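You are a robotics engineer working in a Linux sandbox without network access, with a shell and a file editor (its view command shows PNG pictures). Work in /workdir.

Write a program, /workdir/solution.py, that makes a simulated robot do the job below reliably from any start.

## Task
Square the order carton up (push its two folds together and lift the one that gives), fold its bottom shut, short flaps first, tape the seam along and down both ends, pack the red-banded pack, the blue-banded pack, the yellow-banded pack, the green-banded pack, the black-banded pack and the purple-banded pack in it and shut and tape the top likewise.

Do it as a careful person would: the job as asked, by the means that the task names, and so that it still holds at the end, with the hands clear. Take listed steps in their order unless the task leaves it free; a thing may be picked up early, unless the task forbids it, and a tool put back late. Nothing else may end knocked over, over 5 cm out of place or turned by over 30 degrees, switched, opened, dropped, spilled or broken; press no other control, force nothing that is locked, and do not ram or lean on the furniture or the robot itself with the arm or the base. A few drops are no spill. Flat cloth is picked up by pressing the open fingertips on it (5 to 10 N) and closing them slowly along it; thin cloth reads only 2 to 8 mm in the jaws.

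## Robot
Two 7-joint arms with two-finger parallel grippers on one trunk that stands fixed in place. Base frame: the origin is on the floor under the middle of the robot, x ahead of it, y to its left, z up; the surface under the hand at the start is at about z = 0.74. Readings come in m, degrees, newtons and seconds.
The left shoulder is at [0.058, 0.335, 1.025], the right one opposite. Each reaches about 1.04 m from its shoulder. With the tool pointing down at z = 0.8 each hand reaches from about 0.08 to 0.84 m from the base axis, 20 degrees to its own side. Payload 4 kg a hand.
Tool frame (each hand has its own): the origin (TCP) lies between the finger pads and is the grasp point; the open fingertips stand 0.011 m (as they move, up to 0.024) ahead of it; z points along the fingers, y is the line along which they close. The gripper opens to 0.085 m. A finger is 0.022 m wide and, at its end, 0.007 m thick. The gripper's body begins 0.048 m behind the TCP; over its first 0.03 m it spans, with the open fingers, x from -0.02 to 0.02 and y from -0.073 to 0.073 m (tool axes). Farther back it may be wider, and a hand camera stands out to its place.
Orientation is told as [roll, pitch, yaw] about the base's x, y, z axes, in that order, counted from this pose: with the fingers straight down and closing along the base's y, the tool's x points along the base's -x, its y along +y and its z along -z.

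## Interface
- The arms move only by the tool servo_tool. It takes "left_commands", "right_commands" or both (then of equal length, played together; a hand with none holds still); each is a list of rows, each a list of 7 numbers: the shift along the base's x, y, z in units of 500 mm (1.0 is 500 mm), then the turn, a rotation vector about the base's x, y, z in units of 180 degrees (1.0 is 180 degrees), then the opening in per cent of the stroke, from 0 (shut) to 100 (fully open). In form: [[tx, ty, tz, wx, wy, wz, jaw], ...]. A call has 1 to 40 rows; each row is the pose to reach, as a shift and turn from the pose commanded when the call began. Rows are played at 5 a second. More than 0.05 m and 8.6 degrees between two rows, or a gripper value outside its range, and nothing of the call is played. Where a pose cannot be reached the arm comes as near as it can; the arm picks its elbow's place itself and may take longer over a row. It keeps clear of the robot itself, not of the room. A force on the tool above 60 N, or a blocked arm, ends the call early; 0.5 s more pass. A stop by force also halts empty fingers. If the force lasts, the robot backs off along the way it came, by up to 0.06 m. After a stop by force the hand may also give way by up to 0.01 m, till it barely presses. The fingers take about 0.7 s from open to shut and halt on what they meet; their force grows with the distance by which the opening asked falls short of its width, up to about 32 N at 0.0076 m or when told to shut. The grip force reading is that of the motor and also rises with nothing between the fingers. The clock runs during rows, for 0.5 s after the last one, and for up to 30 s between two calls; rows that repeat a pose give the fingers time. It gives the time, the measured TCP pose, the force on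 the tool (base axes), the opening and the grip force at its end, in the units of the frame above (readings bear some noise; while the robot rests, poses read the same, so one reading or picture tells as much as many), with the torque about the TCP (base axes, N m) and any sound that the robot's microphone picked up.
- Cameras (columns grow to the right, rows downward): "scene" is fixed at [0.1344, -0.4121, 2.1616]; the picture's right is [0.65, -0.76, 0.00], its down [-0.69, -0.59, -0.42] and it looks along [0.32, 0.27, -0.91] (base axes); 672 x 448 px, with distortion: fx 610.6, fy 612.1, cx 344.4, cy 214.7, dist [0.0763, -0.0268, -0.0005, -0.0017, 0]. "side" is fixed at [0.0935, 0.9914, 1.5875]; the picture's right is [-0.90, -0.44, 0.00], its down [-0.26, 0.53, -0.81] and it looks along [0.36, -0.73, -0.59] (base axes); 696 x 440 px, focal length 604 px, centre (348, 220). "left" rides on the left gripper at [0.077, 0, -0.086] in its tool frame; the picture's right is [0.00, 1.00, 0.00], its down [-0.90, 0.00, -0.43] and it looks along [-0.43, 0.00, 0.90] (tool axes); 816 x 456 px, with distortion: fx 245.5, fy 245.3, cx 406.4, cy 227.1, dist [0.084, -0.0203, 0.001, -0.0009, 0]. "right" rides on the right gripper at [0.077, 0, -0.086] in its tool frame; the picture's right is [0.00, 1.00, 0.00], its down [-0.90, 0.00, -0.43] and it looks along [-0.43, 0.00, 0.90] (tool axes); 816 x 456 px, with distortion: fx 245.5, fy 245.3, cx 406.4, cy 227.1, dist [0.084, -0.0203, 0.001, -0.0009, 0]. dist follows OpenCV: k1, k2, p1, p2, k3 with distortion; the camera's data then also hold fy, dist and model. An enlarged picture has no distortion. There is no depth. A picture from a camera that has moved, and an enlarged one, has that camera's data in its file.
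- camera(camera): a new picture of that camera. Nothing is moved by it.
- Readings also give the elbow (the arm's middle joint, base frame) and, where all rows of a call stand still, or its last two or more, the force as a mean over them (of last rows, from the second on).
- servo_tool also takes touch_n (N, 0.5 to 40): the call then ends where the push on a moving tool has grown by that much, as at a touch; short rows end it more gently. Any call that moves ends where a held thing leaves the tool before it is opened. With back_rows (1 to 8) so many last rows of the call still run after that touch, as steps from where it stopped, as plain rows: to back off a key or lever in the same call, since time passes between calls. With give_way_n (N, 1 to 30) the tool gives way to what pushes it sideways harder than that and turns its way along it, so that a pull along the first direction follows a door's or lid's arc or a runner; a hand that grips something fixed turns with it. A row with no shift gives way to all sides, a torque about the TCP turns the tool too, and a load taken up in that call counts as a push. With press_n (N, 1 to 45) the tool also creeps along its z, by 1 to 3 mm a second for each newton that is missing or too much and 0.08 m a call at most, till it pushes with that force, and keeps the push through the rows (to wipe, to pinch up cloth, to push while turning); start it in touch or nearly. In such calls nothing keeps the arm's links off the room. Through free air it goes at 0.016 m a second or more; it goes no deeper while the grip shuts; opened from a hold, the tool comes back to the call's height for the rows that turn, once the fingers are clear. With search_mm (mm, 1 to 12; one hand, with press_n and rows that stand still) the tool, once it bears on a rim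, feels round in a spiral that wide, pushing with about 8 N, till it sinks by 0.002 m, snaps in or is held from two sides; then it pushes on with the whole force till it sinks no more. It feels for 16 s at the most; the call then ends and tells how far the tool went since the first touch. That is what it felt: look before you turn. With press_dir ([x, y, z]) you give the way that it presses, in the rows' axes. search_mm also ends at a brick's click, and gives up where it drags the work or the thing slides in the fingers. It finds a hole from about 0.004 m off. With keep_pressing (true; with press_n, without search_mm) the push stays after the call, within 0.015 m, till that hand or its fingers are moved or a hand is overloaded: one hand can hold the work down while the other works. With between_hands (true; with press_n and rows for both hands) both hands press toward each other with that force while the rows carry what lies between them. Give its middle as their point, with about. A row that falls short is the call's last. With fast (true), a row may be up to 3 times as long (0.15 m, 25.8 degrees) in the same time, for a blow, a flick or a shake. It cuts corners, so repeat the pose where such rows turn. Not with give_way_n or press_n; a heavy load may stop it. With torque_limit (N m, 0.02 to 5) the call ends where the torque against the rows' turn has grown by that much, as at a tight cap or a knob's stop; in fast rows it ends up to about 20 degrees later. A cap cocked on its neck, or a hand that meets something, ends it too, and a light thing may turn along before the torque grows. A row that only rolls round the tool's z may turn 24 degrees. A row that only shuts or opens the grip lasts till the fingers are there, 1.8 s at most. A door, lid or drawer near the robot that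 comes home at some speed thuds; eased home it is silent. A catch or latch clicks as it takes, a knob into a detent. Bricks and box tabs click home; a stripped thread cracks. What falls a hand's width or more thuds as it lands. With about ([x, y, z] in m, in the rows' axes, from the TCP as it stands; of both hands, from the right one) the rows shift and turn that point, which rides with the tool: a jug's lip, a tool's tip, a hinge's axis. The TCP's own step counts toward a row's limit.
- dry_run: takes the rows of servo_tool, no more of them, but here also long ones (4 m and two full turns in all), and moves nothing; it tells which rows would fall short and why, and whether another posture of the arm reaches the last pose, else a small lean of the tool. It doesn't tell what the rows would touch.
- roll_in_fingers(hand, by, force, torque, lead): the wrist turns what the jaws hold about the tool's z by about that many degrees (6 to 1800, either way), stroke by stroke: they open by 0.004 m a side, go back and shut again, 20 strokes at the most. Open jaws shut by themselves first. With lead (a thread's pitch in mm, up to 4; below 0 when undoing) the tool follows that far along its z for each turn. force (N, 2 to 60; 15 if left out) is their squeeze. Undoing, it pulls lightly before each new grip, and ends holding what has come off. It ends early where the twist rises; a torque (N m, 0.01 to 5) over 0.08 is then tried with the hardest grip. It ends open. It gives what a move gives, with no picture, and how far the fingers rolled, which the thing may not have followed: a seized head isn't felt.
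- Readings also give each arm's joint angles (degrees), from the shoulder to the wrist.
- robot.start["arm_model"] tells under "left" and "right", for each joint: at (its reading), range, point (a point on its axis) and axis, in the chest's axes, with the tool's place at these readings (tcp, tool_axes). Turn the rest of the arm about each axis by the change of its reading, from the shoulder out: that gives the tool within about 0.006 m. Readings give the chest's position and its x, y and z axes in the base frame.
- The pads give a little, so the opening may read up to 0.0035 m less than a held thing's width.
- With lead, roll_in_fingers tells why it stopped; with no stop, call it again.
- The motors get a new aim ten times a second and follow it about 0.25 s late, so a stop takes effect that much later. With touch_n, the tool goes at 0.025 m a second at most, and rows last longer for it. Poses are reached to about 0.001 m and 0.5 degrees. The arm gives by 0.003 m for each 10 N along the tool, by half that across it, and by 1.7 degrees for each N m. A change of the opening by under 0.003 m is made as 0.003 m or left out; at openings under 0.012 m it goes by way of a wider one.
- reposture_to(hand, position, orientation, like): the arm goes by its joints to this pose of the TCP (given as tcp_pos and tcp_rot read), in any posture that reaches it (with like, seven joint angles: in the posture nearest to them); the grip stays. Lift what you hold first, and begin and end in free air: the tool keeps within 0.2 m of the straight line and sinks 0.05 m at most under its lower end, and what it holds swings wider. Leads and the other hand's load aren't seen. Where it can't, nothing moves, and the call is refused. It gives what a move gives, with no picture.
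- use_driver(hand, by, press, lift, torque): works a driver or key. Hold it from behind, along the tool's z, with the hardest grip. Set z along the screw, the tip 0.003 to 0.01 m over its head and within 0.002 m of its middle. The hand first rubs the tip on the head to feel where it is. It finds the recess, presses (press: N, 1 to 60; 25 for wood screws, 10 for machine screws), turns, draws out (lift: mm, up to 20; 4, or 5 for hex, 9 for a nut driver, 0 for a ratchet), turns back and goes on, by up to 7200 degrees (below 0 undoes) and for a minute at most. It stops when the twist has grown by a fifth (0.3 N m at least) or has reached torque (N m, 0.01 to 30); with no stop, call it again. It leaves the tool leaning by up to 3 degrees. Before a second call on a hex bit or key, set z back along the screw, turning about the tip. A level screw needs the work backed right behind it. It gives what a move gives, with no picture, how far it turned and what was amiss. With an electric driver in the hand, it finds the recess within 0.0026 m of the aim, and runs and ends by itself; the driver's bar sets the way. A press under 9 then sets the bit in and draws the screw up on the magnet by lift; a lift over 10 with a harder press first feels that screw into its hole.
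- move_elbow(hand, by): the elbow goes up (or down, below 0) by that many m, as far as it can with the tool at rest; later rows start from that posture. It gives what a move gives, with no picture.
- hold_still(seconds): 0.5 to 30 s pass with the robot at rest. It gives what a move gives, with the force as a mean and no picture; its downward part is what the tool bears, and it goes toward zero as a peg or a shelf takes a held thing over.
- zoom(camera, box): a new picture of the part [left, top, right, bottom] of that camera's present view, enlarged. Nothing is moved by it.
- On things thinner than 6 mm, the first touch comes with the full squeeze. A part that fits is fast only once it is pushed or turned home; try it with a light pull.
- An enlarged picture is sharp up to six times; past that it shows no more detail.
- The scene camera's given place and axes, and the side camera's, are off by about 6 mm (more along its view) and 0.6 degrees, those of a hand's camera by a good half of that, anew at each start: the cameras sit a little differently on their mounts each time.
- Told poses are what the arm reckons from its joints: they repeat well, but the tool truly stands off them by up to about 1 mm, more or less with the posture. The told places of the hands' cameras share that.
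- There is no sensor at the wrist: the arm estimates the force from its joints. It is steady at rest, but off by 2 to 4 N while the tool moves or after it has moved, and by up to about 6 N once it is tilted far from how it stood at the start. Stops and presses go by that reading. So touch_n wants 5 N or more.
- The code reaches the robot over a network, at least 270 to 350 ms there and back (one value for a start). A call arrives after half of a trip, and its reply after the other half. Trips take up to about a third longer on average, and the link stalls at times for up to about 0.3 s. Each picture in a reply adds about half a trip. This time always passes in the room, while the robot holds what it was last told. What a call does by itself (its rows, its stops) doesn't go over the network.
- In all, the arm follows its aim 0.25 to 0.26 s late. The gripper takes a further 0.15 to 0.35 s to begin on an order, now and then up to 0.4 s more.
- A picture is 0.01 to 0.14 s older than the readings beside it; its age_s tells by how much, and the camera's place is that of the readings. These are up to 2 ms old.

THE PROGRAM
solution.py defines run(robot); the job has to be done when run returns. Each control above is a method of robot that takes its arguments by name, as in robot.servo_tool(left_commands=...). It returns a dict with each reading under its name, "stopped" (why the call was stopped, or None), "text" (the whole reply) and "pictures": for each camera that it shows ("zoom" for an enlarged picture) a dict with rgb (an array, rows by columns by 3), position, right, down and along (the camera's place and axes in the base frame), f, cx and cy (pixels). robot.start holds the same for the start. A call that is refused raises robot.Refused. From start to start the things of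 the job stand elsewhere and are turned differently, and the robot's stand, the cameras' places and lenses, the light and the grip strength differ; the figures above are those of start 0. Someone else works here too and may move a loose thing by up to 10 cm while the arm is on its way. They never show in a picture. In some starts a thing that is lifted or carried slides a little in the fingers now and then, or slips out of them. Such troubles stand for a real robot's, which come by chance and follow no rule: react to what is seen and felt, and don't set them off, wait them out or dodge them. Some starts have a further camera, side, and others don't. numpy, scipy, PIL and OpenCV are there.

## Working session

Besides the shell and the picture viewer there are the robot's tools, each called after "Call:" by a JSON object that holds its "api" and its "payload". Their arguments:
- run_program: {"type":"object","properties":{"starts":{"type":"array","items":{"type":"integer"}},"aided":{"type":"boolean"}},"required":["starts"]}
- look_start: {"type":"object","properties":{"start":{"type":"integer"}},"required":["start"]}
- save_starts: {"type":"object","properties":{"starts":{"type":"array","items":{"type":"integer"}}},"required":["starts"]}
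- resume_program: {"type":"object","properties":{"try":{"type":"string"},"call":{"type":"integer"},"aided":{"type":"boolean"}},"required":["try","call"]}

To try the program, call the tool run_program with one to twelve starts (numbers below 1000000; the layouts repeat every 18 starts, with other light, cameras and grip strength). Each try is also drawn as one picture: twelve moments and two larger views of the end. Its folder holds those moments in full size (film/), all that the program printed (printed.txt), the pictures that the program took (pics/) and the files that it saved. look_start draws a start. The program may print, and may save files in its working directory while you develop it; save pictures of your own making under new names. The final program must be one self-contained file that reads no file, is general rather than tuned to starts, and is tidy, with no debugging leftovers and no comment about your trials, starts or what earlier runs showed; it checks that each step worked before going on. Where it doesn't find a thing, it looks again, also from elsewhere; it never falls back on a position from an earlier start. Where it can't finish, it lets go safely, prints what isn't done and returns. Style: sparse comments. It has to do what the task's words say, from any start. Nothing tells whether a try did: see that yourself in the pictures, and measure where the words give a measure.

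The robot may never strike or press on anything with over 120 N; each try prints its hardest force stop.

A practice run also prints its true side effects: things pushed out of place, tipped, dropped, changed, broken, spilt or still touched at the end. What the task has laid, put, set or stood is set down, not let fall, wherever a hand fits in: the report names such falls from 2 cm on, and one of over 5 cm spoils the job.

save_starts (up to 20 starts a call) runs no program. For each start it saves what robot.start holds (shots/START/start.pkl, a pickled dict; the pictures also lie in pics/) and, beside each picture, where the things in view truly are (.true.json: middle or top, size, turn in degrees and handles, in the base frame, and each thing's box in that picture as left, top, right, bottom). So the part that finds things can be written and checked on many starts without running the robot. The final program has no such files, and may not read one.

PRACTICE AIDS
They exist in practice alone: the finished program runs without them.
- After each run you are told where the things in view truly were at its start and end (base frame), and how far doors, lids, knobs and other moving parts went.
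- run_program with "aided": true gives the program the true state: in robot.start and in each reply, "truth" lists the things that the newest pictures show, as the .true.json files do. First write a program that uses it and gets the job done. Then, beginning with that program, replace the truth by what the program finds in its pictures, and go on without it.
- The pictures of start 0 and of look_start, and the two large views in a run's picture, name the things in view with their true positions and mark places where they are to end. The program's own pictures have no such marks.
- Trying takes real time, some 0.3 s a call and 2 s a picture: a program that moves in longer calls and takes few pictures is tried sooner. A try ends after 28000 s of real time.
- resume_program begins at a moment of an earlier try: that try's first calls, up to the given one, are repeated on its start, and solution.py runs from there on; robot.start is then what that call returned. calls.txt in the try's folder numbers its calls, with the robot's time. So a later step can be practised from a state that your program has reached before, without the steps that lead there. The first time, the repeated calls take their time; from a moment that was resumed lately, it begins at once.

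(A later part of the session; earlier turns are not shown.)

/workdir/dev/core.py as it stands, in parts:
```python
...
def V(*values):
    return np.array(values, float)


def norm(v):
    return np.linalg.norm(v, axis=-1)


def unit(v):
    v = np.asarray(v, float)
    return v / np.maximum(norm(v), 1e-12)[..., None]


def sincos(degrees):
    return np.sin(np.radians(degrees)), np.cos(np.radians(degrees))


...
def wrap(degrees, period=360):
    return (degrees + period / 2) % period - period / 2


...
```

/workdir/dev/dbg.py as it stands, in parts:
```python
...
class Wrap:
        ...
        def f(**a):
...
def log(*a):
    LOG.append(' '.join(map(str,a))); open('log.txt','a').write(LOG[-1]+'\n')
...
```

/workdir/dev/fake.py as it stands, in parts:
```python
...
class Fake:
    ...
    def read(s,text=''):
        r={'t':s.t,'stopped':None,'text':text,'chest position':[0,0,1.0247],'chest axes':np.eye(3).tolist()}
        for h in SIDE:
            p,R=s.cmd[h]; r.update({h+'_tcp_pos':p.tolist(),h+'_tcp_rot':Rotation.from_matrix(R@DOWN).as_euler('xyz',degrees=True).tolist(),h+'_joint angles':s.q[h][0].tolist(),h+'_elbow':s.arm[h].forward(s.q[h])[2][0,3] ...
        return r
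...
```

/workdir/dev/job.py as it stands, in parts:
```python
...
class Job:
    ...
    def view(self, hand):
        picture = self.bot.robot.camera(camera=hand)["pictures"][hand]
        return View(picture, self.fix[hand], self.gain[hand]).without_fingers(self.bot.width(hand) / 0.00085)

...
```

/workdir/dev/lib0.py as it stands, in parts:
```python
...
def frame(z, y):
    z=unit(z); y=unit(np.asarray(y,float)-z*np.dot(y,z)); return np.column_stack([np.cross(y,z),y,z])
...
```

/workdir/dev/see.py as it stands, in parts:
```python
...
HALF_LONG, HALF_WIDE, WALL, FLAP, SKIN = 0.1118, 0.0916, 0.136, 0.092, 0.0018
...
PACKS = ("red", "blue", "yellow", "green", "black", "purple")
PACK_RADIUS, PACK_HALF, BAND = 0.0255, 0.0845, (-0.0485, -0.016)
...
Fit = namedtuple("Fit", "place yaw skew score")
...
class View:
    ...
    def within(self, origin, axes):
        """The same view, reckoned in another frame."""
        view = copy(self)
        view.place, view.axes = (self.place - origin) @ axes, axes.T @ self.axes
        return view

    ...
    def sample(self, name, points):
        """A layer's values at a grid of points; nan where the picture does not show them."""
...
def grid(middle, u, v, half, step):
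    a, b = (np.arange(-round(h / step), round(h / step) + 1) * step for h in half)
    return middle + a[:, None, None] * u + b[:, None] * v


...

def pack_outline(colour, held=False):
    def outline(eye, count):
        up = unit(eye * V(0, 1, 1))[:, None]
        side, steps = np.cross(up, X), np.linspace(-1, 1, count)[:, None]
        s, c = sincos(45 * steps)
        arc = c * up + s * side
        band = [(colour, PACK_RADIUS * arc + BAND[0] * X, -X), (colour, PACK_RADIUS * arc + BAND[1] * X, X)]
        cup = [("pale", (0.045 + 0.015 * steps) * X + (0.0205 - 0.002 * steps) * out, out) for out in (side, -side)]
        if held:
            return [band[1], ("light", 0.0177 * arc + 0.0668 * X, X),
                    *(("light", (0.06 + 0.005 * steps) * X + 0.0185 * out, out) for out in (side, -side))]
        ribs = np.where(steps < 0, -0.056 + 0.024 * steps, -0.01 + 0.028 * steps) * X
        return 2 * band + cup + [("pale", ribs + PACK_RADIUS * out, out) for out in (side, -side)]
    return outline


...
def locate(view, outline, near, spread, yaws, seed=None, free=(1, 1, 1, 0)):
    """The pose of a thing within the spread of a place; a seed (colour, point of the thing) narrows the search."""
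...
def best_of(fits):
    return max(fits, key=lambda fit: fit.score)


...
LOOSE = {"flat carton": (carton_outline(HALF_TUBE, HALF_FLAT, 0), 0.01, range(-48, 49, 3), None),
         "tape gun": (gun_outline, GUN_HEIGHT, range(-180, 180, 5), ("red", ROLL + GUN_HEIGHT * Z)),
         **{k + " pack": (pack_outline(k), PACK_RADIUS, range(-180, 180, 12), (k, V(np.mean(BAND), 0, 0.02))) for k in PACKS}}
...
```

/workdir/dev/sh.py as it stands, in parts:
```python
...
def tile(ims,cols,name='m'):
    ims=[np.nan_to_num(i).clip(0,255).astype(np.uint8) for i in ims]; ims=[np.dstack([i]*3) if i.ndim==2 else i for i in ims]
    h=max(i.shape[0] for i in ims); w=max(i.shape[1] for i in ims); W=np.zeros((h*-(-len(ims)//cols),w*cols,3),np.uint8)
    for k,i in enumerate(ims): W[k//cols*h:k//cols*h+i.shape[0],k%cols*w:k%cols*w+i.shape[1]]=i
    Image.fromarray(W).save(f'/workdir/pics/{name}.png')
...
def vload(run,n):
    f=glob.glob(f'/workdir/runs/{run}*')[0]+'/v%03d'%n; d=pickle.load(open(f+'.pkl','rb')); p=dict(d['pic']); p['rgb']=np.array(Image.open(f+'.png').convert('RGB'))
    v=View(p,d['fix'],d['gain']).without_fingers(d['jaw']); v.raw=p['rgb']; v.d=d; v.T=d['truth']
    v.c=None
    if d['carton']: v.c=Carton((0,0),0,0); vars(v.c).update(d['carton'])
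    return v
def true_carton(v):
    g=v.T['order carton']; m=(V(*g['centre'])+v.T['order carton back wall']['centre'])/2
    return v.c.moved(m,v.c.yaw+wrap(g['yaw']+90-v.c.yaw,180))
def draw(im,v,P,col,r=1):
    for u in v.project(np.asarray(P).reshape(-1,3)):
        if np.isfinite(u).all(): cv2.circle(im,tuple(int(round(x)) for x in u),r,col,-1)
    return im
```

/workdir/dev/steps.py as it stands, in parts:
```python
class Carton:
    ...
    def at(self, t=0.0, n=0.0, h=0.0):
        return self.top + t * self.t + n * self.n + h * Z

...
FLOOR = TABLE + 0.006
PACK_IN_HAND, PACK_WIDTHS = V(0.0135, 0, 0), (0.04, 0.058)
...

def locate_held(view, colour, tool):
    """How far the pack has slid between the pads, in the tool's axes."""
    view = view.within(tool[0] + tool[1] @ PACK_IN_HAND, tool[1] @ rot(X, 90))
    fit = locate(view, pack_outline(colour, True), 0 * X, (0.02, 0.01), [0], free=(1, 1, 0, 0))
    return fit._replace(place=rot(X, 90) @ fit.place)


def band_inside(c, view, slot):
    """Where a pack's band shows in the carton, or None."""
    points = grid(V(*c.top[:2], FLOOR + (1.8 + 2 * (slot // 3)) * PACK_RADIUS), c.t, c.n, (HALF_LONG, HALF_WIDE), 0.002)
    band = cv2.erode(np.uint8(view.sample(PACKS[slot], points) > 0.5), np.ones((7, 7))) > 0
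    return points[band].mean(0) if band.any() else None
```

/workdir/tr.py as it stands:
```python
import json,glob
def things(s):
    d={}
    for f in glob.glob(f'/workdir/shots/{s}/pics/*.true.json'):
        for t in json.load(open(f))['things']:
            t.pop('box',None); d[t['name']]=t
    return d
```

```bash
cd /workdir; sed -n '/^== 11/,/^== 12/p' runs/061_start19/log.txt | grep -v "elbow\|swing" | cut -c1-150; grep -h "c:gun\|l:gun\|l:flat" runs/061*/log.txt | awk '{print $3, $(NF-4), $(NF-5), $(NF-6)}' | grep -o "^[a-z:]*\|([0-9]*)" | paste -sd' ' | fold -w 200
```

```text
== 11 pack the yellow-banded pack #256 t748
   see #258 l:yellow [0.527 0.325] -89/0.0 (46) err [-0.1 -0.9] 1.3
   see #260 c:yellow [0.526 0.326] -90/0.0 (57) err [-1.1 -0.1] 0.2
    moved #265 yellow-b [0.555, 0.346, 0.766] -178.0 90
  #265 move_ heard: thud
TROUBLE the left hand lost its load pack:1460 stow:1437 reach:1594 reach:420
at #267  | l [ 527  339 1036] F[-0.9  0.2 -0.2] w0 | r [ 420 -340 1060] F[-0.7 -0.1  0.4] w85
   see #275 locate [0.542 0.071] 62/2.3 (67) err [ 1.6 -2.2] -0.0
  C  #275 [0.544, 0.072, 0.748] 152.0 90 bbf=90 btf=1 fbf=90 lbf=90 lw=88 rbf=90
   see #278 l:yellow [0.555 0.346] -88/0.0 (42) err [-0.1  0.3] 179.8
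   see #281 l:yellow [0.556 0.347] -87/0.0 (42) err [0.7 0.9] -179.2
   see #283 l:yellow [0.557 0.346] -87/0.0 (37) err [1.5 0.5] -179.2
   see #285 l:yellow [0.554 0.347] -89/0.0 (25) err [-0.6  1.5] 179.2
   see #287 l:yellow [0.588 0.353] -59/0.0 (28) err [33.2  6.5] -151.3
   see #291 l:yellow [ 0.45 -0.2 ] 0/0.0 (0) err [-105. -546.] -92.0
   see #293 l:yellow [ 0.72 -0.2 ] 0/0.0 (0) err [ 165. -546.] -92.0
   see #295 l:yellow [ 0.45 -0.42] 0/0.0 (0) err [-105. -766.] -92.0
   see #297 l:yellow [ 0.72 -0.42] 0/0.0 (0) err [ 165. -766.] -92.0
   see #300 l:yellow [0.556 0.346] -87/0.0 (43) err [1.2 0.5] -179.1
   see #302 l:yellow [0.552 0.347] -91/0.0 (42) err [-2.9  0.8] 177.0
   see #304 l:yellow [0.553 0.346] -91/0.0 (43) err [-2.1  0.3] 177.0
   see #306 l:yellow [0.554 0.347] -89/0.0 (28) err [-1.2  1.4] 179.1
   see #308 l:yellow [0.588 0.353] -58/0.0 (31) err [33.1  7.3] -150.2
   see #311 l:yellow [ 0.45 -0.2 ] 0/0.0 (0) err [-105. -546.] -92.0
   see #313 l:yellow [ 0.72 -0.2 ] 0/0.0 (0) err [ 165. -546.] -92.0
   see #315 l:yellow [ 0.45 -0.42] 0/0.0 (0) err [-105. -766.] -92.0
   see #317 l:yellow [ 0.72 -0.42] 0/0.0 (0) err [ 165. -766.] -92.0
   see #320 l:yellow [0.554 0.346] -88/0.0 (65) err [-0.6 -0.1] 179.6
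   see #324 c:yellow [0.555 0.347] -87/0.0 (52) err [-0.1  1.5] -178.9
    moved #326 green-ba [0.627, 0.325, 0.765] -2.0 90
   held #330 yello [13. -0.  0.] 90
   see #330 held [ 0.001 -0.003] 0/0.0 (95)
   see #330 locate [0.563 0.06 ] 62/0.5 (26) err [ 22.1 -13.3] -0.2
  C  #330 [0.544, 0.072, 0.748] 152.0 90 bbf=90 btf=1 fbf=90 lbf=90 lw=88 rbf=90
    moved #331 yellow-b [0.544, 0.071, 0.818] 62.0 90
    moved #332 yellow-b [0.544, 0.071, 0.777] 62.0 90
down #332  | l [555  65 777] F[0.2 1.2 0. ] w50
   see #337 locate [0.541 0.072] 62/2.3 (75) err [ 0.3 -0.7] -0.0
  C  #337 [0.543, 0.071, 0.748] 152.0 90 bbf=90 btf=1 fbf=90 lbf=90 lw=88 rbf=90
== 12 pack the green-banded pack #337 t936
l:flat (67) l:flat (72) l:gun (73) c:gun (63) l:gun (74) c:gun (63) l:gun (74) c:gun (64) l:gun (75) c:gun (63) l:gun (75) c:gun (69) l:gun (70) l:flat (64) l:flat (76) l:gun (62) c:gun (63) l:gun (61
) c:gun (63) l:gun (61) l:flat (64) l:flat (68) l:gun (56) c:gun (45) l:gun (57) c:gun (45) l:gun (57) l:flat (66) l:flat (76) l:flat (67) l:flat (75) l:gun (62) c:gun (62) l:gun (64) c:gun (63) l:gun
 (60)
```

```bash
cd /workdir; for r in 36 19 22 25; do echo "-- $r"; grep "^squeeze\|^top\|^mid\|^stick\|^second\|^off\|^astride\|roller\|hold_shut\|   gun" runs/061_start$r/log.txt | sed 's/| l.*| r//; s/  */ /g; s/\[[ 0-9-]*\] F/F/' | cut -c1-70 | paste -sd';' | fold -w 220; done
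```

```text
-- 36
squeeze 8.3 #54 F[ -2.1 -10.6 -1. ] w52;astride #97 F[-3.2 1.7 -1.4] w85; see #98 hold_shut [0.59 0.033] 51/0.0 (80) err [ 0.6 -0.1] 0.1; gun [ 27. -0. -25.] 96; see #111 roller [0.01 0. ] -7/0.0 (90);stick #113 rip F[ 1
.7 -5. -5.9] w22;top 5.4 #114 rip, rip F[ 0.1 -1.2 0. ] w22; gun [ 27. 0. -25.] 90;mid 9.1 #116 rip, rip F[-0.4 -2.6 3.7] w22;second #122 rip, rip, rip, rip F[-1.9 -0.5 -3.6] w22;off #125 snap F[-2.4 1.1 -6. ] w22;squeez
e 8.0 #147 F[-8.5 -6.2 0.3] w52;squeeze 8.2 #160 F[-2.2 -9.2 -0.8] w52;astride #309 F[-2.1 -1.5 -1.9] w85; see #310 hold_shut [0.581 0.024] 56/0.0 (75) err [ 0.5 -0.3] 0.4; gun [ 30. 0. -30.] 93; see #324 roller [0.004 0
. ] -2/0.0 (89);stick #326 rip F[ 5.4 -5.3 -6.3] w22;top 7.2 #327 rip F[-0.2 -4.1 1.1] w22; gun [ 30. -0. -29.] 90;mid 9.3 #329 rip, rip F[ 0.1 -3.3 3.2] w22;second #335 rip, rip, rip F[-1.5 -2.1 -3.6] w22;off #338 snap 
F[-2.8 -1.9 -6.3] w22
-- 19
squeeze 7.9 #50 F[-1.8 -8.5 1.3] w52;astride #106 F[-2.1 0.2 1.2] w85; see #107 hold_shut [0.546 0.077] 50/0.0 (77) err [-0.6 0.1] 0.4; gun [ 31. -1. -30.] 93; see #122 roller [0.008 0. ] -3/0.0 (93);stick #124 rip F[ 1.
7 -4.3 -4.2] w22;top -1.6 #125 rip F[-2.1 -0.1 -6. ] w22; gun [ 31. -0. -30.] 90;mid 6.1 #127 rip, rip F[-2.4 -1.3 1.7] w22;second #133 rip, rip, rip, rip F[-1.4 -0.3 -6.1] w22;off #136 snap F[-2.3 -0.9 -3.7] w22;squeeze
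 9.0 #179 F[-7.8 -5.7 -0.9] w52;squeeze 9.2 #192 F[-2.3 -8.3 -0.1] w52;astride #420 F[-2.3 0. 1. ] w85; see #421 hold_shut [0.542 0.076] 64/0.0 (76) err [-0.9 0.1] 0.3; gun [ 29. -0. -29.] 101; see #435 roller [0.01 0. ]
 -14/0.0 (92);astride #458 F[-1.4 -1. 1.2] w85; see #459 hold_shut [0.542 0.076] 64/0.0 (76) err [-0.8 -0. ] 0.3; gun [ 28. 0. -27.] 92; see #470 roller [0.012 0. ] -2/0.0 (94);stick #472 rip F[ 2.8 -2.4 -2.8] w22;top -0
.4 #473 rip F[-1.5 -0.7 -4.7] w22; gun [ 28. -0. -26.] 90;mid 6.9 #475 rip, rip F[-2.1 -2. 2.6] w22;second #481 rip, rip, rip F[-2.5 -1.2 -4.4] w22;off #484 snap F[-1.4 0.2 -3.9] w22
-- 22
squeeze 7.6 #50 F[ 0.1 -8.4 2.3] w52;astride #94 F[ 0. -0.6 -1. ] w85; see #95 hold_shut [0.592 0.033] 49/0.0 (74) err [ 0. -1.7] 0.5; gun [ 26. 0. -25.] 92; see #105 roller [0.013 0. ] -2/0.0 (88);stick #107 rip F[ 5.3 
-4.1 -5.7] w22;top 4.4 #108 rip F[ 2.3 -0.9 0.4] w22; gun [ 25. -0. -25.] 90;mid 9.6 #110 rip, rip F[ 2.9 -1.8 5.6] w22;second #116 rip, rip, rip, rip F[ 1.1 -0.1 -2.9] w22;off #119 snap F[ 0.5 0.6 -4.7] w22;squeeze 10.0
 #146 F[-2.3 -6.3 3.9] w52;squeeze 8.6 #166 F[ 2.7 -6.9 2.6] w52;astride #434 F[ 0.4 -1.3 0.4] w85; see #435 hold_shut [0.585 0.028] 60/0.0 (78) err [ 1.3 -2.7] -0.1; gun [ 27. -0. -25.] 92; see #444 roller [0.012 0. ] -
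1/0.0 (89);stick #446 rip F[ 6.2 -2.2 -3.5] w22;top 7.8 #447 rip F[2.4 0.6 3.3] w22; gun [ 26. -1. -26.] 91;mid 8.4 #449 rip, rip F[ 3.9 -1.8 3.9] w22;second #455 rip, rip, rip, rip F[ 3.4 -1.3 -2.4] w22;off #458 snap F[
 1.8 -0.9 -3.1] w22
-- 25
squeeze 6.9 #53 F[-1.9 -5.8 0.5] w51;astride #97 F[-0.8 -0.4 0.5] w85; see #98 hold_shut [0.609 0.03 ] 49/0.0 (78) err [ 1.2 -2.1] 0.5; gun [ 29. 0. -28.] 92; see #108 roller [0.004 0. ] -2/0.0 (88);stick #110 rip F[ 3.2
 -3.4 -2.3] w22;top 8.5 #111 rip, rip F[-0.3 0.8 6.4] w22; gun [ 30. -0. -29.] 91;mid 9.4 #113 rip, rip F[-0.3 -1.7 7.3] w22;second #119 rip, rip, rip, rip F[-1.7 -0.9 -0.5] w22;off #122 snap F[-1.7 0.1 -3. ] w22;squeeze
 9.2 #148 F[-7.5 -5.2 2.1] w51;squeeze 7.9 #170 F[-2.1 -3.9 2.9] w52;astride #502 F[0.1 1.1 0.7] w85; see #503 hold_shut [0.604 0.029] 58/0.0 (75) err [ 1.2 -1.7] 0.7; gun [ 30. -0. -28.] 92; see #512 roller [0.007 0. ] 
-2/0.0 (89);stick #514 rip F[ 3.8 -1.3 -2.3] w22;top 5.5 #515 rip F[-0.5 0.1 4.5] w22; gun [ 30. 0. -29.] 90;mid 8.1 #517 rip, rip F[ 0.1 -0.6 7.1] w22;second #523 rip, rip, rip, rip F[-1.3 0. -0.6] w22;off #526 snap F[-
1.4 0.5 -3. ] w22
```

```bash
cd /workdir; grep -h -A1 "see #[0-9]* held" runs/061*/log.txt | grep -o "held.*\|locate.*" | sed 's/  */ /g; s/locate [^(]*//; s/0\/0.0//' | paste -sd';' | fold -w 220; cat > dev/e2.py <<'E'
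exec(open('dev/sh.py').read())
ims=[]
for run in ('061_start19',):
    ns=[int(f[-7:-4]) for f in sorted(glob.glob(f'runs/{run}/v*.pkl')) if 'tape_holds' in pickle.load(open(f,'rb'))['by']]
    print(ns)
    for n in ns: v=vload(run,n); ims.append(v.raw[:400,150:670])
print([ (k,{a:b for a,b in t.items() if a not in('name','box')}) for k,t in v.T.items() if 'tape' in k])
tile(ims,2)
E
python3 dev/e2.py
```

```text
held [0.002 0.002]  (63);(23) err [-7.9 3.5] -0.1;held [ 0.002 -0.002]  (63);(36) err [-18.5 8.5] 0.1;held [ 0.001 -0.003]  (95);(26) err [ 22.1 -13.3] -0.2;held [ 0.001 -0.002]  (82);(45) err [0.3 0.7] -0.3;held [0. 0.0
05]  (56);(41) err [ 0.4 -2. ] 0.4;held [-0.001 -0.004]  (58);(43) err [ 0.9 -2.3] 0.2;held [ 0.011 -0.007]  (35);(23) err [-18.7 10.8] -0.1;held [0.001 0. ]  (54);(24) err [-19.6 11.6] 0.8;held [0.001 0.001]  (42);(22) 
err [-21. 9.1] 2.5;held [ 0.001 -0.002]  (60);(37) err [1.3 0.4] -0.2;held [ 0. -0.012]  (33);(45) err [ 0.7 -1.7] -0.5;held [-0. -0.001]  (60);(48) err [ 1.2 -1.5] -1.2;held [ 0.001 -0.001]  (65);(28) err [-17.3 8.8] 0.
5;held [ 0.001 -0.001]  (65);(26) err [-17.7 9.9] 0.8;held [ 0.001 -0. ]  (50);(27) err [-19.3 10.9] 0.3;held [ 0.001 -0.001]  (51);(42) err [ 0.5 -2.1] -0.6;held [-0.001 0.003]  (59);(39) err [ 1.5 -3.1] -1.6;held [-0.0
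02 -0. ]  (81);(38) err [ 1.8 -3.3] -1.6;held [ 0.003 -0.002]  (67);(31) err [-18. 11.1] 0.3;held [ 0.012 -0.01 ]  (37);(31) err [-19.4 12.3] 0.2;held [ 0.012 -0.01 ]  (33);(30) err [-18.9 11. ] 0.6;held [ 0.003 -0.002] 
 (71);(37) err [-0.5 -0.9] -0.3;held [0.003 0.005]  (41);(39) err [ 1. -0.7] 0.5;held [ 0.01 -0.008]  (57);(41) err [ 0.4 -0.7] 0.5
[152, 155, 494, 496]
[('red tape gun', {'centre': [0.605, -0.326, 0.769], 'size': [0.307, 0.125, 0.058], 'yaw': 0.0, 'tilt': 0, 'foot_top_z': [0.74, 0.798], 'handles': [[0.511, -0.344, 0.769]]})]
```

View /workdir/pics/m.png

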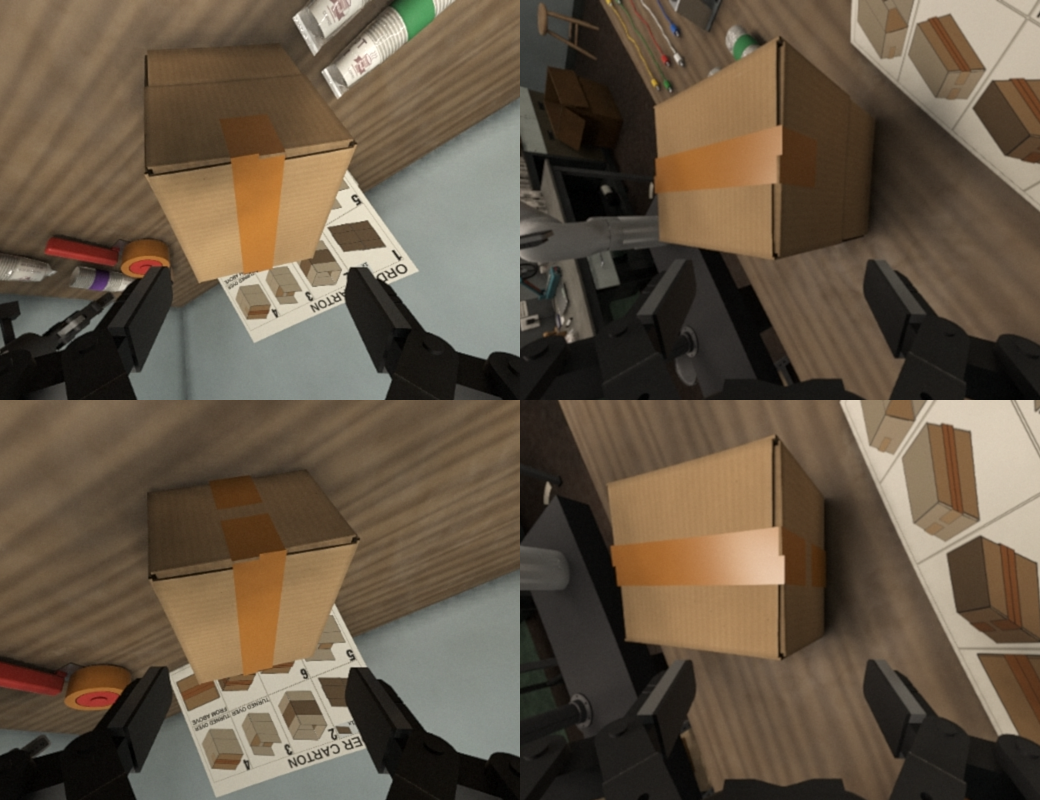

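```bash
cd /workdir; for r in runs/060* runs/061*; do echo ${r##*_} $(grep "moved\|^== " $r/log.txt | grep -v "order ca" | awk '/^==/{s=$2} /moved/{printf "%s:%s ",s,substr($3,1,5)}' | tr ' ' '\n' | uniq -c | awk '{printf "%s×%s ",$2,$1}'); done; cat > dev/e2.py <<'E'
exec(open('dev/sh.py').read())
import re
ims=[]
for run in ('061_start22','061_start36','061_start25','061_start19'):
    L=open(f'runs/{run}/log.txt').read()
    for n,k in re.findall(r'held #(\d+) (\w+)',L):
        k=[c for c in PACKS if c[:3]==k[:3] and c[:4]==k[:len(c[:4])]][0]; v=vload(run,int(n)); p,R=v.d['pose']; t=R.T@(V(*v.T[k+'-banded pack']['centre'])-p)-PACK_IN_HAND
        f=locate_held(v,k,v.d['pose']); e=1000*(f.place-t)
        if norm(e)>5:
            print(run,n,k,'true',(1000*t).round(),'err',e.round(),int(100*f.score))
            im=v.raw.copy(); c=true_carton(v)
            for s in (1,-1): draw(im,v,[c.at(t,s*HALF_WIDE,FLAP) for t in np.linspace(-.11,.11,12)]+[c.at(s*HALF_LONG,t,FLAP) for t in np.linspace(-.09,.09,12)],(0,255,0),2)
            ims.append(cv2.resize(im,None,fx=.65,fy=.65))
tile(ims[:6],2)
E
python3 dev/e2.py
```

```text
start19 1:flat×5
start22 1:flat×5
start25 1:flat×5
start28 1:flat×5
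start33 1:flat×5
start36 1:flat×5
start19 5:red×3 9:red-b×3 10:blue-×3 11:yello×1 11:green×1 11:yello×2 12:green×3 13:black×3 14:purpl×2 17:red×4 18:red×1
start22 5:red×2 9:red-b×3 10:blue-×3 11:yello×2 12:green×3 13:black×3 14:purpl×2 17:red×2
start25 5:red×2 9:red-b×3 10:blue-×3 11:yello×2 12:green×6 13:black×4 14:purpl×5 17:red×2
start36 5:red×2 9:red-b×3 10:blue-×3 11:yello×2 12:green×3 13:black×4 14:purpl×2 17:red×2
061_start22 194 red true [ 0. -0.  0.] err [11.  0. -7.] 35
061_start22 334 black true [ 1. -1. -1.] err [ -1.   1. -11.] 33
061_start36 204 blue true [0. 1. 0.] err [ 12.  -1. -10.] 37
061_start36 222 yellow true [-0.  0.  0.] err [ 12.  -0. -10.] 33
061_start36 259 black true [ 2. -0. -0.] err [1. 0. 5.] 41
061_start36 277 purple true [-0. -0.  2.] err [ 11.   0. -10.] 57
061_start19 371 black true [ 1.  0. -0.] err [-0. -0.  5.] 56
```

View /workdir/pics/m.png

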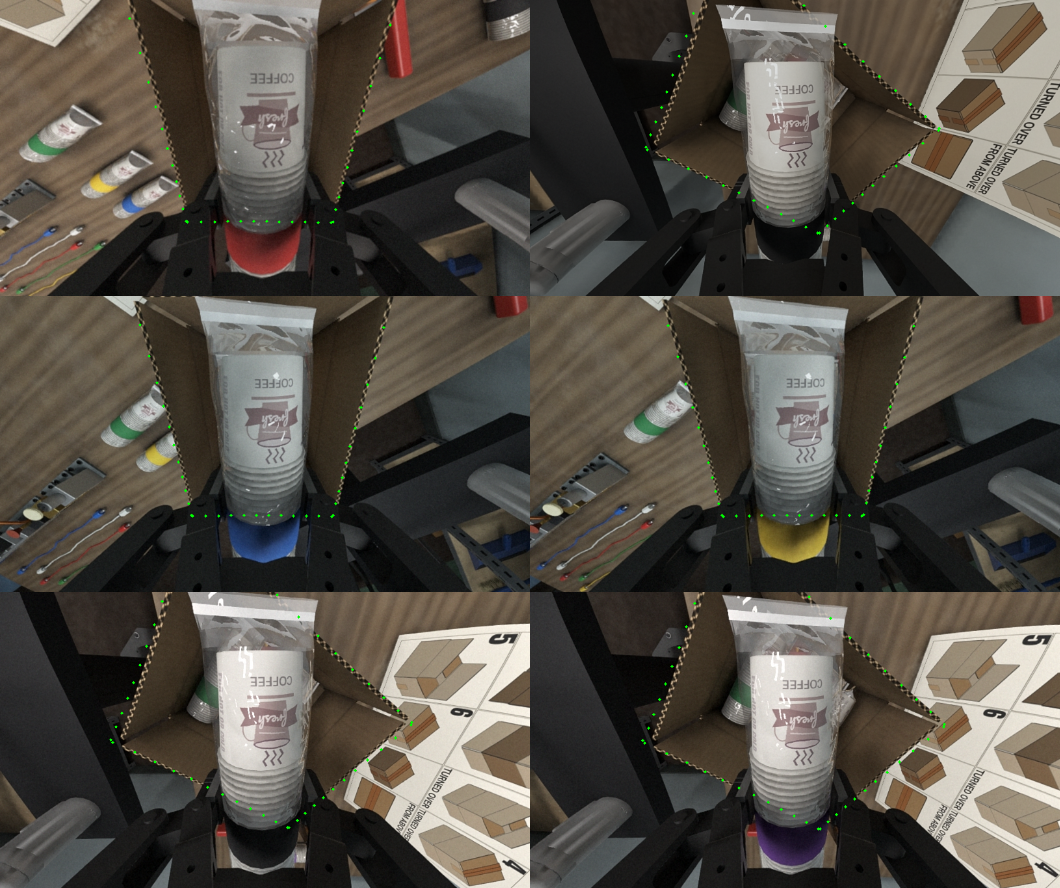

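```bash
cd /workdir; cat > dev/e2.py <<'E'
exec(open('dev/sh.py').read())
import re
S=[]
for d in sorted(glob.glob('runs/05[3-9]*')+glob.glob('runs/061*')):
    try: L=open(d+'/log.txt').read()
    except: continue
    for n,k in re.findall(r'held #(\d+) (\w+)',L):
        k=[c for c in PACKS if c[:3]==k[:3] and c[:4]==k[:len(c[:4])]][0]
        try: v=vload(d[5:],int(n))
        except Exception as e: continue
        p,R=v.d['pose']; t=R.T@(V(*v.T[k+'-banded pack']['centre'])-p)-PACK_IN_HAND; v.hidden[:]=0; S.append((d[5:],n,k,v,t))
print(len(S))
def variant(mode):
    def po(colour,held=True):
        def outline(eye,count):
            up = unit(eye * V(0, 1, 1))[:, None]
            side, steps = np.cross(up, X), np.linspace(-1, 1, count)[:, None]
            s, c = sincos(45 * steps); arc = c * up + s * side
            band = [(colour, PACK_RADIUS * arc + BAND[0] * X, -X), (colour, PACK_RADIUS * arc + BAND[1] * X, X)]
            if colour=='black' and 'k' in mode: band=[('pale',p,-n) for _,p,n in band]
            cup = [("pale", (0.045 + 0.015 * steps) * X + (0.0205 - 0.002 * steps) * out, out) for out in (side, -side)]
            ribs=[("pale", (0.003+0.015*steps)*X + PACK_RADIUS * out, out) for out in (side, -side)]
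            return band[1:]+ribs+(cup if 'c' in mode else [])+(band[:1] if 'b' in mode else [])
        return outline
    return po
for mode in ('','k','kc','kb','kcb'):
    pack_outline=variant(mode); F=[locate_held(v,k,v.d['pose']) for _,n,k,v,t in S]; E=np.array([1000*(f.place-s[4]) for f,s in zip(F,S)]); sc=np.array([f.score for f in F])
    print(mode,'mean',E.mean(0),'sd',E.std(0),'max',abs(E).max(0),'scores',np.sort(sc)[:4],np.median(sc))
E
python3 dev/e2.py
```

```text
36
 mean [-0.14   0.074 -1.355] sd [7.077 0.548 3.635] max [23.148  1.099 10.539] scores [0.475 0.497 0.532 0.56 ] 0.793830489118894
k mean [-0.291  0.074 -1.116] sd [5.208 0.548 3.206] max [10.637  1.099  7.681] scores [0.475 0.577 0.632 0.647] 0.9097890853881836
kc mean [ 3.309  0.074 -4.456] sd [6.849 0.548 3.207] max [21.088  1.099 12.942] scores [0.416 0.485 0.512 0.539] 0.8123938351869583
kb mean [-1.902  0.074  0.74 ] sd [5.934 0.548 3.037] max [17.037  1.099  8.5  ] scores [0.435 0.479 0.571 0.6  ] 0.8778765425086021
kcb mean [ 3.284  0.074 -2.282] sd [5.048 0.548 2.82 ] max [16.599  1.099 11.702] scores [0.375 0.485 0.5   0.507] 0.770235983033975
```

```bash
cd /workdir; python3 - <<'E'
s=open('dev/steps.py').read()
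old=s[s.index('def locate_held'):s.index('def band_inside')]
new='''def slide_of(before, after):
    """How far the pack has slid between the pads from one view to the other, both in the tool frame."""
    x, (s, c) = np.linspace(-0.03, 0.07, 101)[:, None, None], sincos(np.linspace(-50, 50, 25)[:, None])
    skin = PACK_IN_HAND + x * X + np.interp(x, (0.02, 0.03, 0.067), (PACK_RADIUS, 0.0225, 0.018)) * (s * Y - c * Z)

    def pattern(view, slide):
        light = np.nan_to_num(view.sample("light", skin + slide))
        return unit(np.tanh(5 * (light - cv2.GaussianBlur(light, (0, 0), 4))).ravel())

    first, slides = pattern(before, 0 * X), grid(0 * X, X, Z, (0.018, 0.018), 0.001).reshape(-1, 3)
    return best_of(Fit(slide, 0, 0, first @ pattern(after, slide)) for slide in slides)


'''
open('dev/steps.py','w').write(s.replace(old,new))
s=open('dev/see.py').read()
s=s.replace('def pack_outline(colour, held=False):','def pack_outline(colour):')
a=s.index('        if held:'); b=s.index('        ribs = np.where')
open('dev/see.py','w').write(s[:a]+s[b:])
E
cat > dev/e2.py <<'E'
exec(open('dev/sh.py').read())
import re,time
for d in sorted(glob.glob('runs/05[3-9]*')+glob.glob('runs/061*')):
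    S=[]
    try: L=open(d+'/log.txt').read()
    except: continue
    for n,k in re.findall(r'held #(\d+) (\w+)',L):
        k=[c for c in PACKS if c[:3]==k[:3] and c[:4]==k[:len(c[:4])]][0]
        try: v=vload(d[5:],int(n))
        except Exception as e: continue
        p,R=v.d['pose']; t=R.T@(V(*v.T[k+'-banded pack']['centre'])-p)-PACK_IN_HAND; v.hidden[:]=0; S.append((v.d['hand'],k,v.within(p,R),t))
    out=[]
    for a,b in zip(S,S[1:]):
        if a[0]==b[0]:
            t0=time.time(); f=slide_of(a[2],b[2]); out.append('%s/%s %d'%((1000*f.place[::2]).round().astype(int),(1000*(b[3]-a[3])[::2]).round().astype(int),100*f.score))
    if out: print(d[5:],*out,sep=' | ')
print(time.time()-t0)
E
python3 dev/e2.py
```

```text
053_start0 | [0 0]/[ 1 -1] 68 | [0 0]/[-1  0] 77 | [ 0 -2]/[ 1 -1] 75 | [1 1]/[0 2] 62 | [0 0]/[0 0] 60 | [0 0]/[1 0] 62 | [ 0 -1]/[0 0] 69 | [-1  3]/[0 4] 79 | [2 2]/[1 2] 65 | [-1 -1]/[-1  0] 72
061_start19 | [ 0 -3]/[-1 -3] 82 | [-2 -1]/[-2 -1] 34 | [1 0]/[1 0] 49 | [-1  1]/[0 0] 92
061_start22 | [0 0]/[-1  1] 82 | [0 1]/[0 0] 69 | [ 0 -1]/[-1  1] 59 | [-1  0]/[0 0] 87
061_start25 | [-1  0]/[-1  0] 88 | [-1  2]/[0 0] 64 | [1 0]/[2 1] 38 | [ 0 -2]/[ 0 -2] 87
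061_start36 | [-1 -1]/[-1  0] 91 | [0 0]/[0 0] 86 | [1 0]/[2 0] 69 | [-1  2]/[-2  2] 92
0.3280794620513916
```

```bash
cd /workdir; cat > dev/e2.py <<'E'
exec(open('dev/sh.py').read())
import re,time
S=[]
for d in sorted(glob.glob('runs/061*')):
    L=open(d+'/log.txt').read(); ns=[int(n) for n in re.findall(r'^== (?:9|1[0-5]) .* #(\d+)',L,re.M)]
    for slot in range(6): S.append((d[-2:],slot,vload(d[5:],ns[slot]),vload(d[5:],ns[slot+1])))
def band_outline(colour):
    def outline(eye,count):
        up = unit(eye * V(0, 1, 1))[:, None]; s, c = sincos(np.linspace(-45, 45, count)[:, None]); arc = PACK_RADIUS*(c * up + s * np.cross(up, X))
        b=[(colour, arc + BAND[0] * X, -X), (colour, arc + BAND[1] * X, X)]
        return b+[('pale',p,-n) for _,p,n in b]*(colour=='black')
    return outline
ims=[]
for O in (pack_outline,band_outline):
  for slot in range(6):
    out=[]
    for r,_,a,b in [s for s in S if s[1]==slot]:
        k=PACKS[slot]; c=true_carton(b); near=V(*c.top[:2],FLOOR+(1+2*(slot//3))*PACK_RADIUS)
        f0,f=[locate(v,O(k),near,0.1,range(-180,180,12),LOOSE[k+' pack'][3]) for v in (a,b)]
        g=b.T[k+'-banded pack']; ac=c.t if slot>2 else c.n
        out.append('%2d/%2d off %3.0f(%3.0f) yaw %3.0f(%3.0f)'%(100*f.score,100*f0.score,1000*(f.place-c.top)@ac,1000*(g['centre']-c.top)@ac,wrap(f.yaw-c.yaw-90*(slot<3),180),wrap(g['yaw']-c.yaw-90*(slot>2),180)))
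        if O is pack_outline and slot in(4,) : ims.append(cv2.resize(b.raw[:330,230:590],None,fx=.8,fy=.8))
    print(k[:4],*out,sep=' | ')
ims+=[cv2.resize(s[3].raw[:330,230:590],None,fx=.8,fy=.8) for s in S if s[1]==5]
tile(ims,4)
E
python3 dev/e2.py
```

```text
red | 94/ 0 off  63( 64) yaw  -1(  9) | 93/ 0 off  65( 64) yaw  -0( 13) | 94/ 0 off  63( 63) yaw   1( 10) | 96/ 0 off  65( 64) yaw   0( 10)
blue | 93/ 0 off -66(-64) yaw  -2( 10) | 94/ 0 off -66(-64) yaw  -1(  9) | 95/ 0 off -66(-63) yaw  -1( 10) | 92/ 0 off -66(-65) yaw  -2(  1)
yell | 72/ 0 off   1(  1) yaw  -0( -4) | 64/ 0 off  -1( -1) yaw   0( 10) | 70/ 0 off  -2( -2) yaw  -1(  8) | 89/ 0 off   1( -0) yaw   1(  4)
gree | 36/ 0 off  81( 80) yaw   1(  1) | 60/ 0 off  75( 79) yaw  -1( -0) | 40/ 0 off  75( 80) yaw  -2( -0) | 88/ 0 off  78( 78) yaw   1(  0)
blac | 50/31 off -85(-82) yaw  -3(-26) | 38/42 off  24(-85) yaw -85(  0) | 30/28 off -79(-85) yaw  -6(  3) | 22/25 off -83(-85) yaw   2(  4)
purp | 47/ 0 off  -1( -1) yaw   2(  1) | 31/ 0 off  -2( -2) yaw   2(  1) | 31/ 0 off  -5( -3) yaw   2(  1) | 48/ 0 off   1(  1) yaw   4(  1)
red | 99/ 0 off  58( 64) yaw  -0(  9) | 99/ 0 off  62( 64) yaw  -2( 13) | 100/ 0 off  59( 63) yaw   0( 10) | 99/ 0 off  62( 64) yaw   1( 10)
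blue | 99/ 0 off -64(-64) yaw  -0( 10) | 99/ 0 off -63(-64) yaw  -0(  9) | 99/ 0 off -65(-63) yaw  -1( 10) | 99/ 0 off -62(-65) yaw  -1(  1)
yell | 66/ 0 off   0(  1) yaw  -2( -4) | 54/ 0 off  -5( -1) yaw   2( 10) | 64/ 0 off  -4( -2) yaw   0(  8) | 89/ 0 off  -1( -0) yaw   2(  4)
gree | 99/ 0 off  76( 80) yaw  -1(  1) | 98/ 0 off  75( 79) yaw   0( -0) | 99/ 0 off  76( 80) yaw  -1( -0) | 100/ 0 off  77( 78) yaw  -0(  0)
blac | 99/26 off -76(-82) yaw  -5(-26) | 96/27 off -78(-85) yaw  -2(  0) | 99/26 off -81(-85) yaw   2(  3) | 98/25 off -81(-85) yaw   2(  4)
purp | 100/ 0 off   0( -1) yaw  -0(  1) | 100/ 0 off   1( -2) yaw  -1(  1) | 100/ 0 off  -4( -3) yaw   1(  1) | 99/ 0 off  -0(  1) yaw  -4(  1)
```

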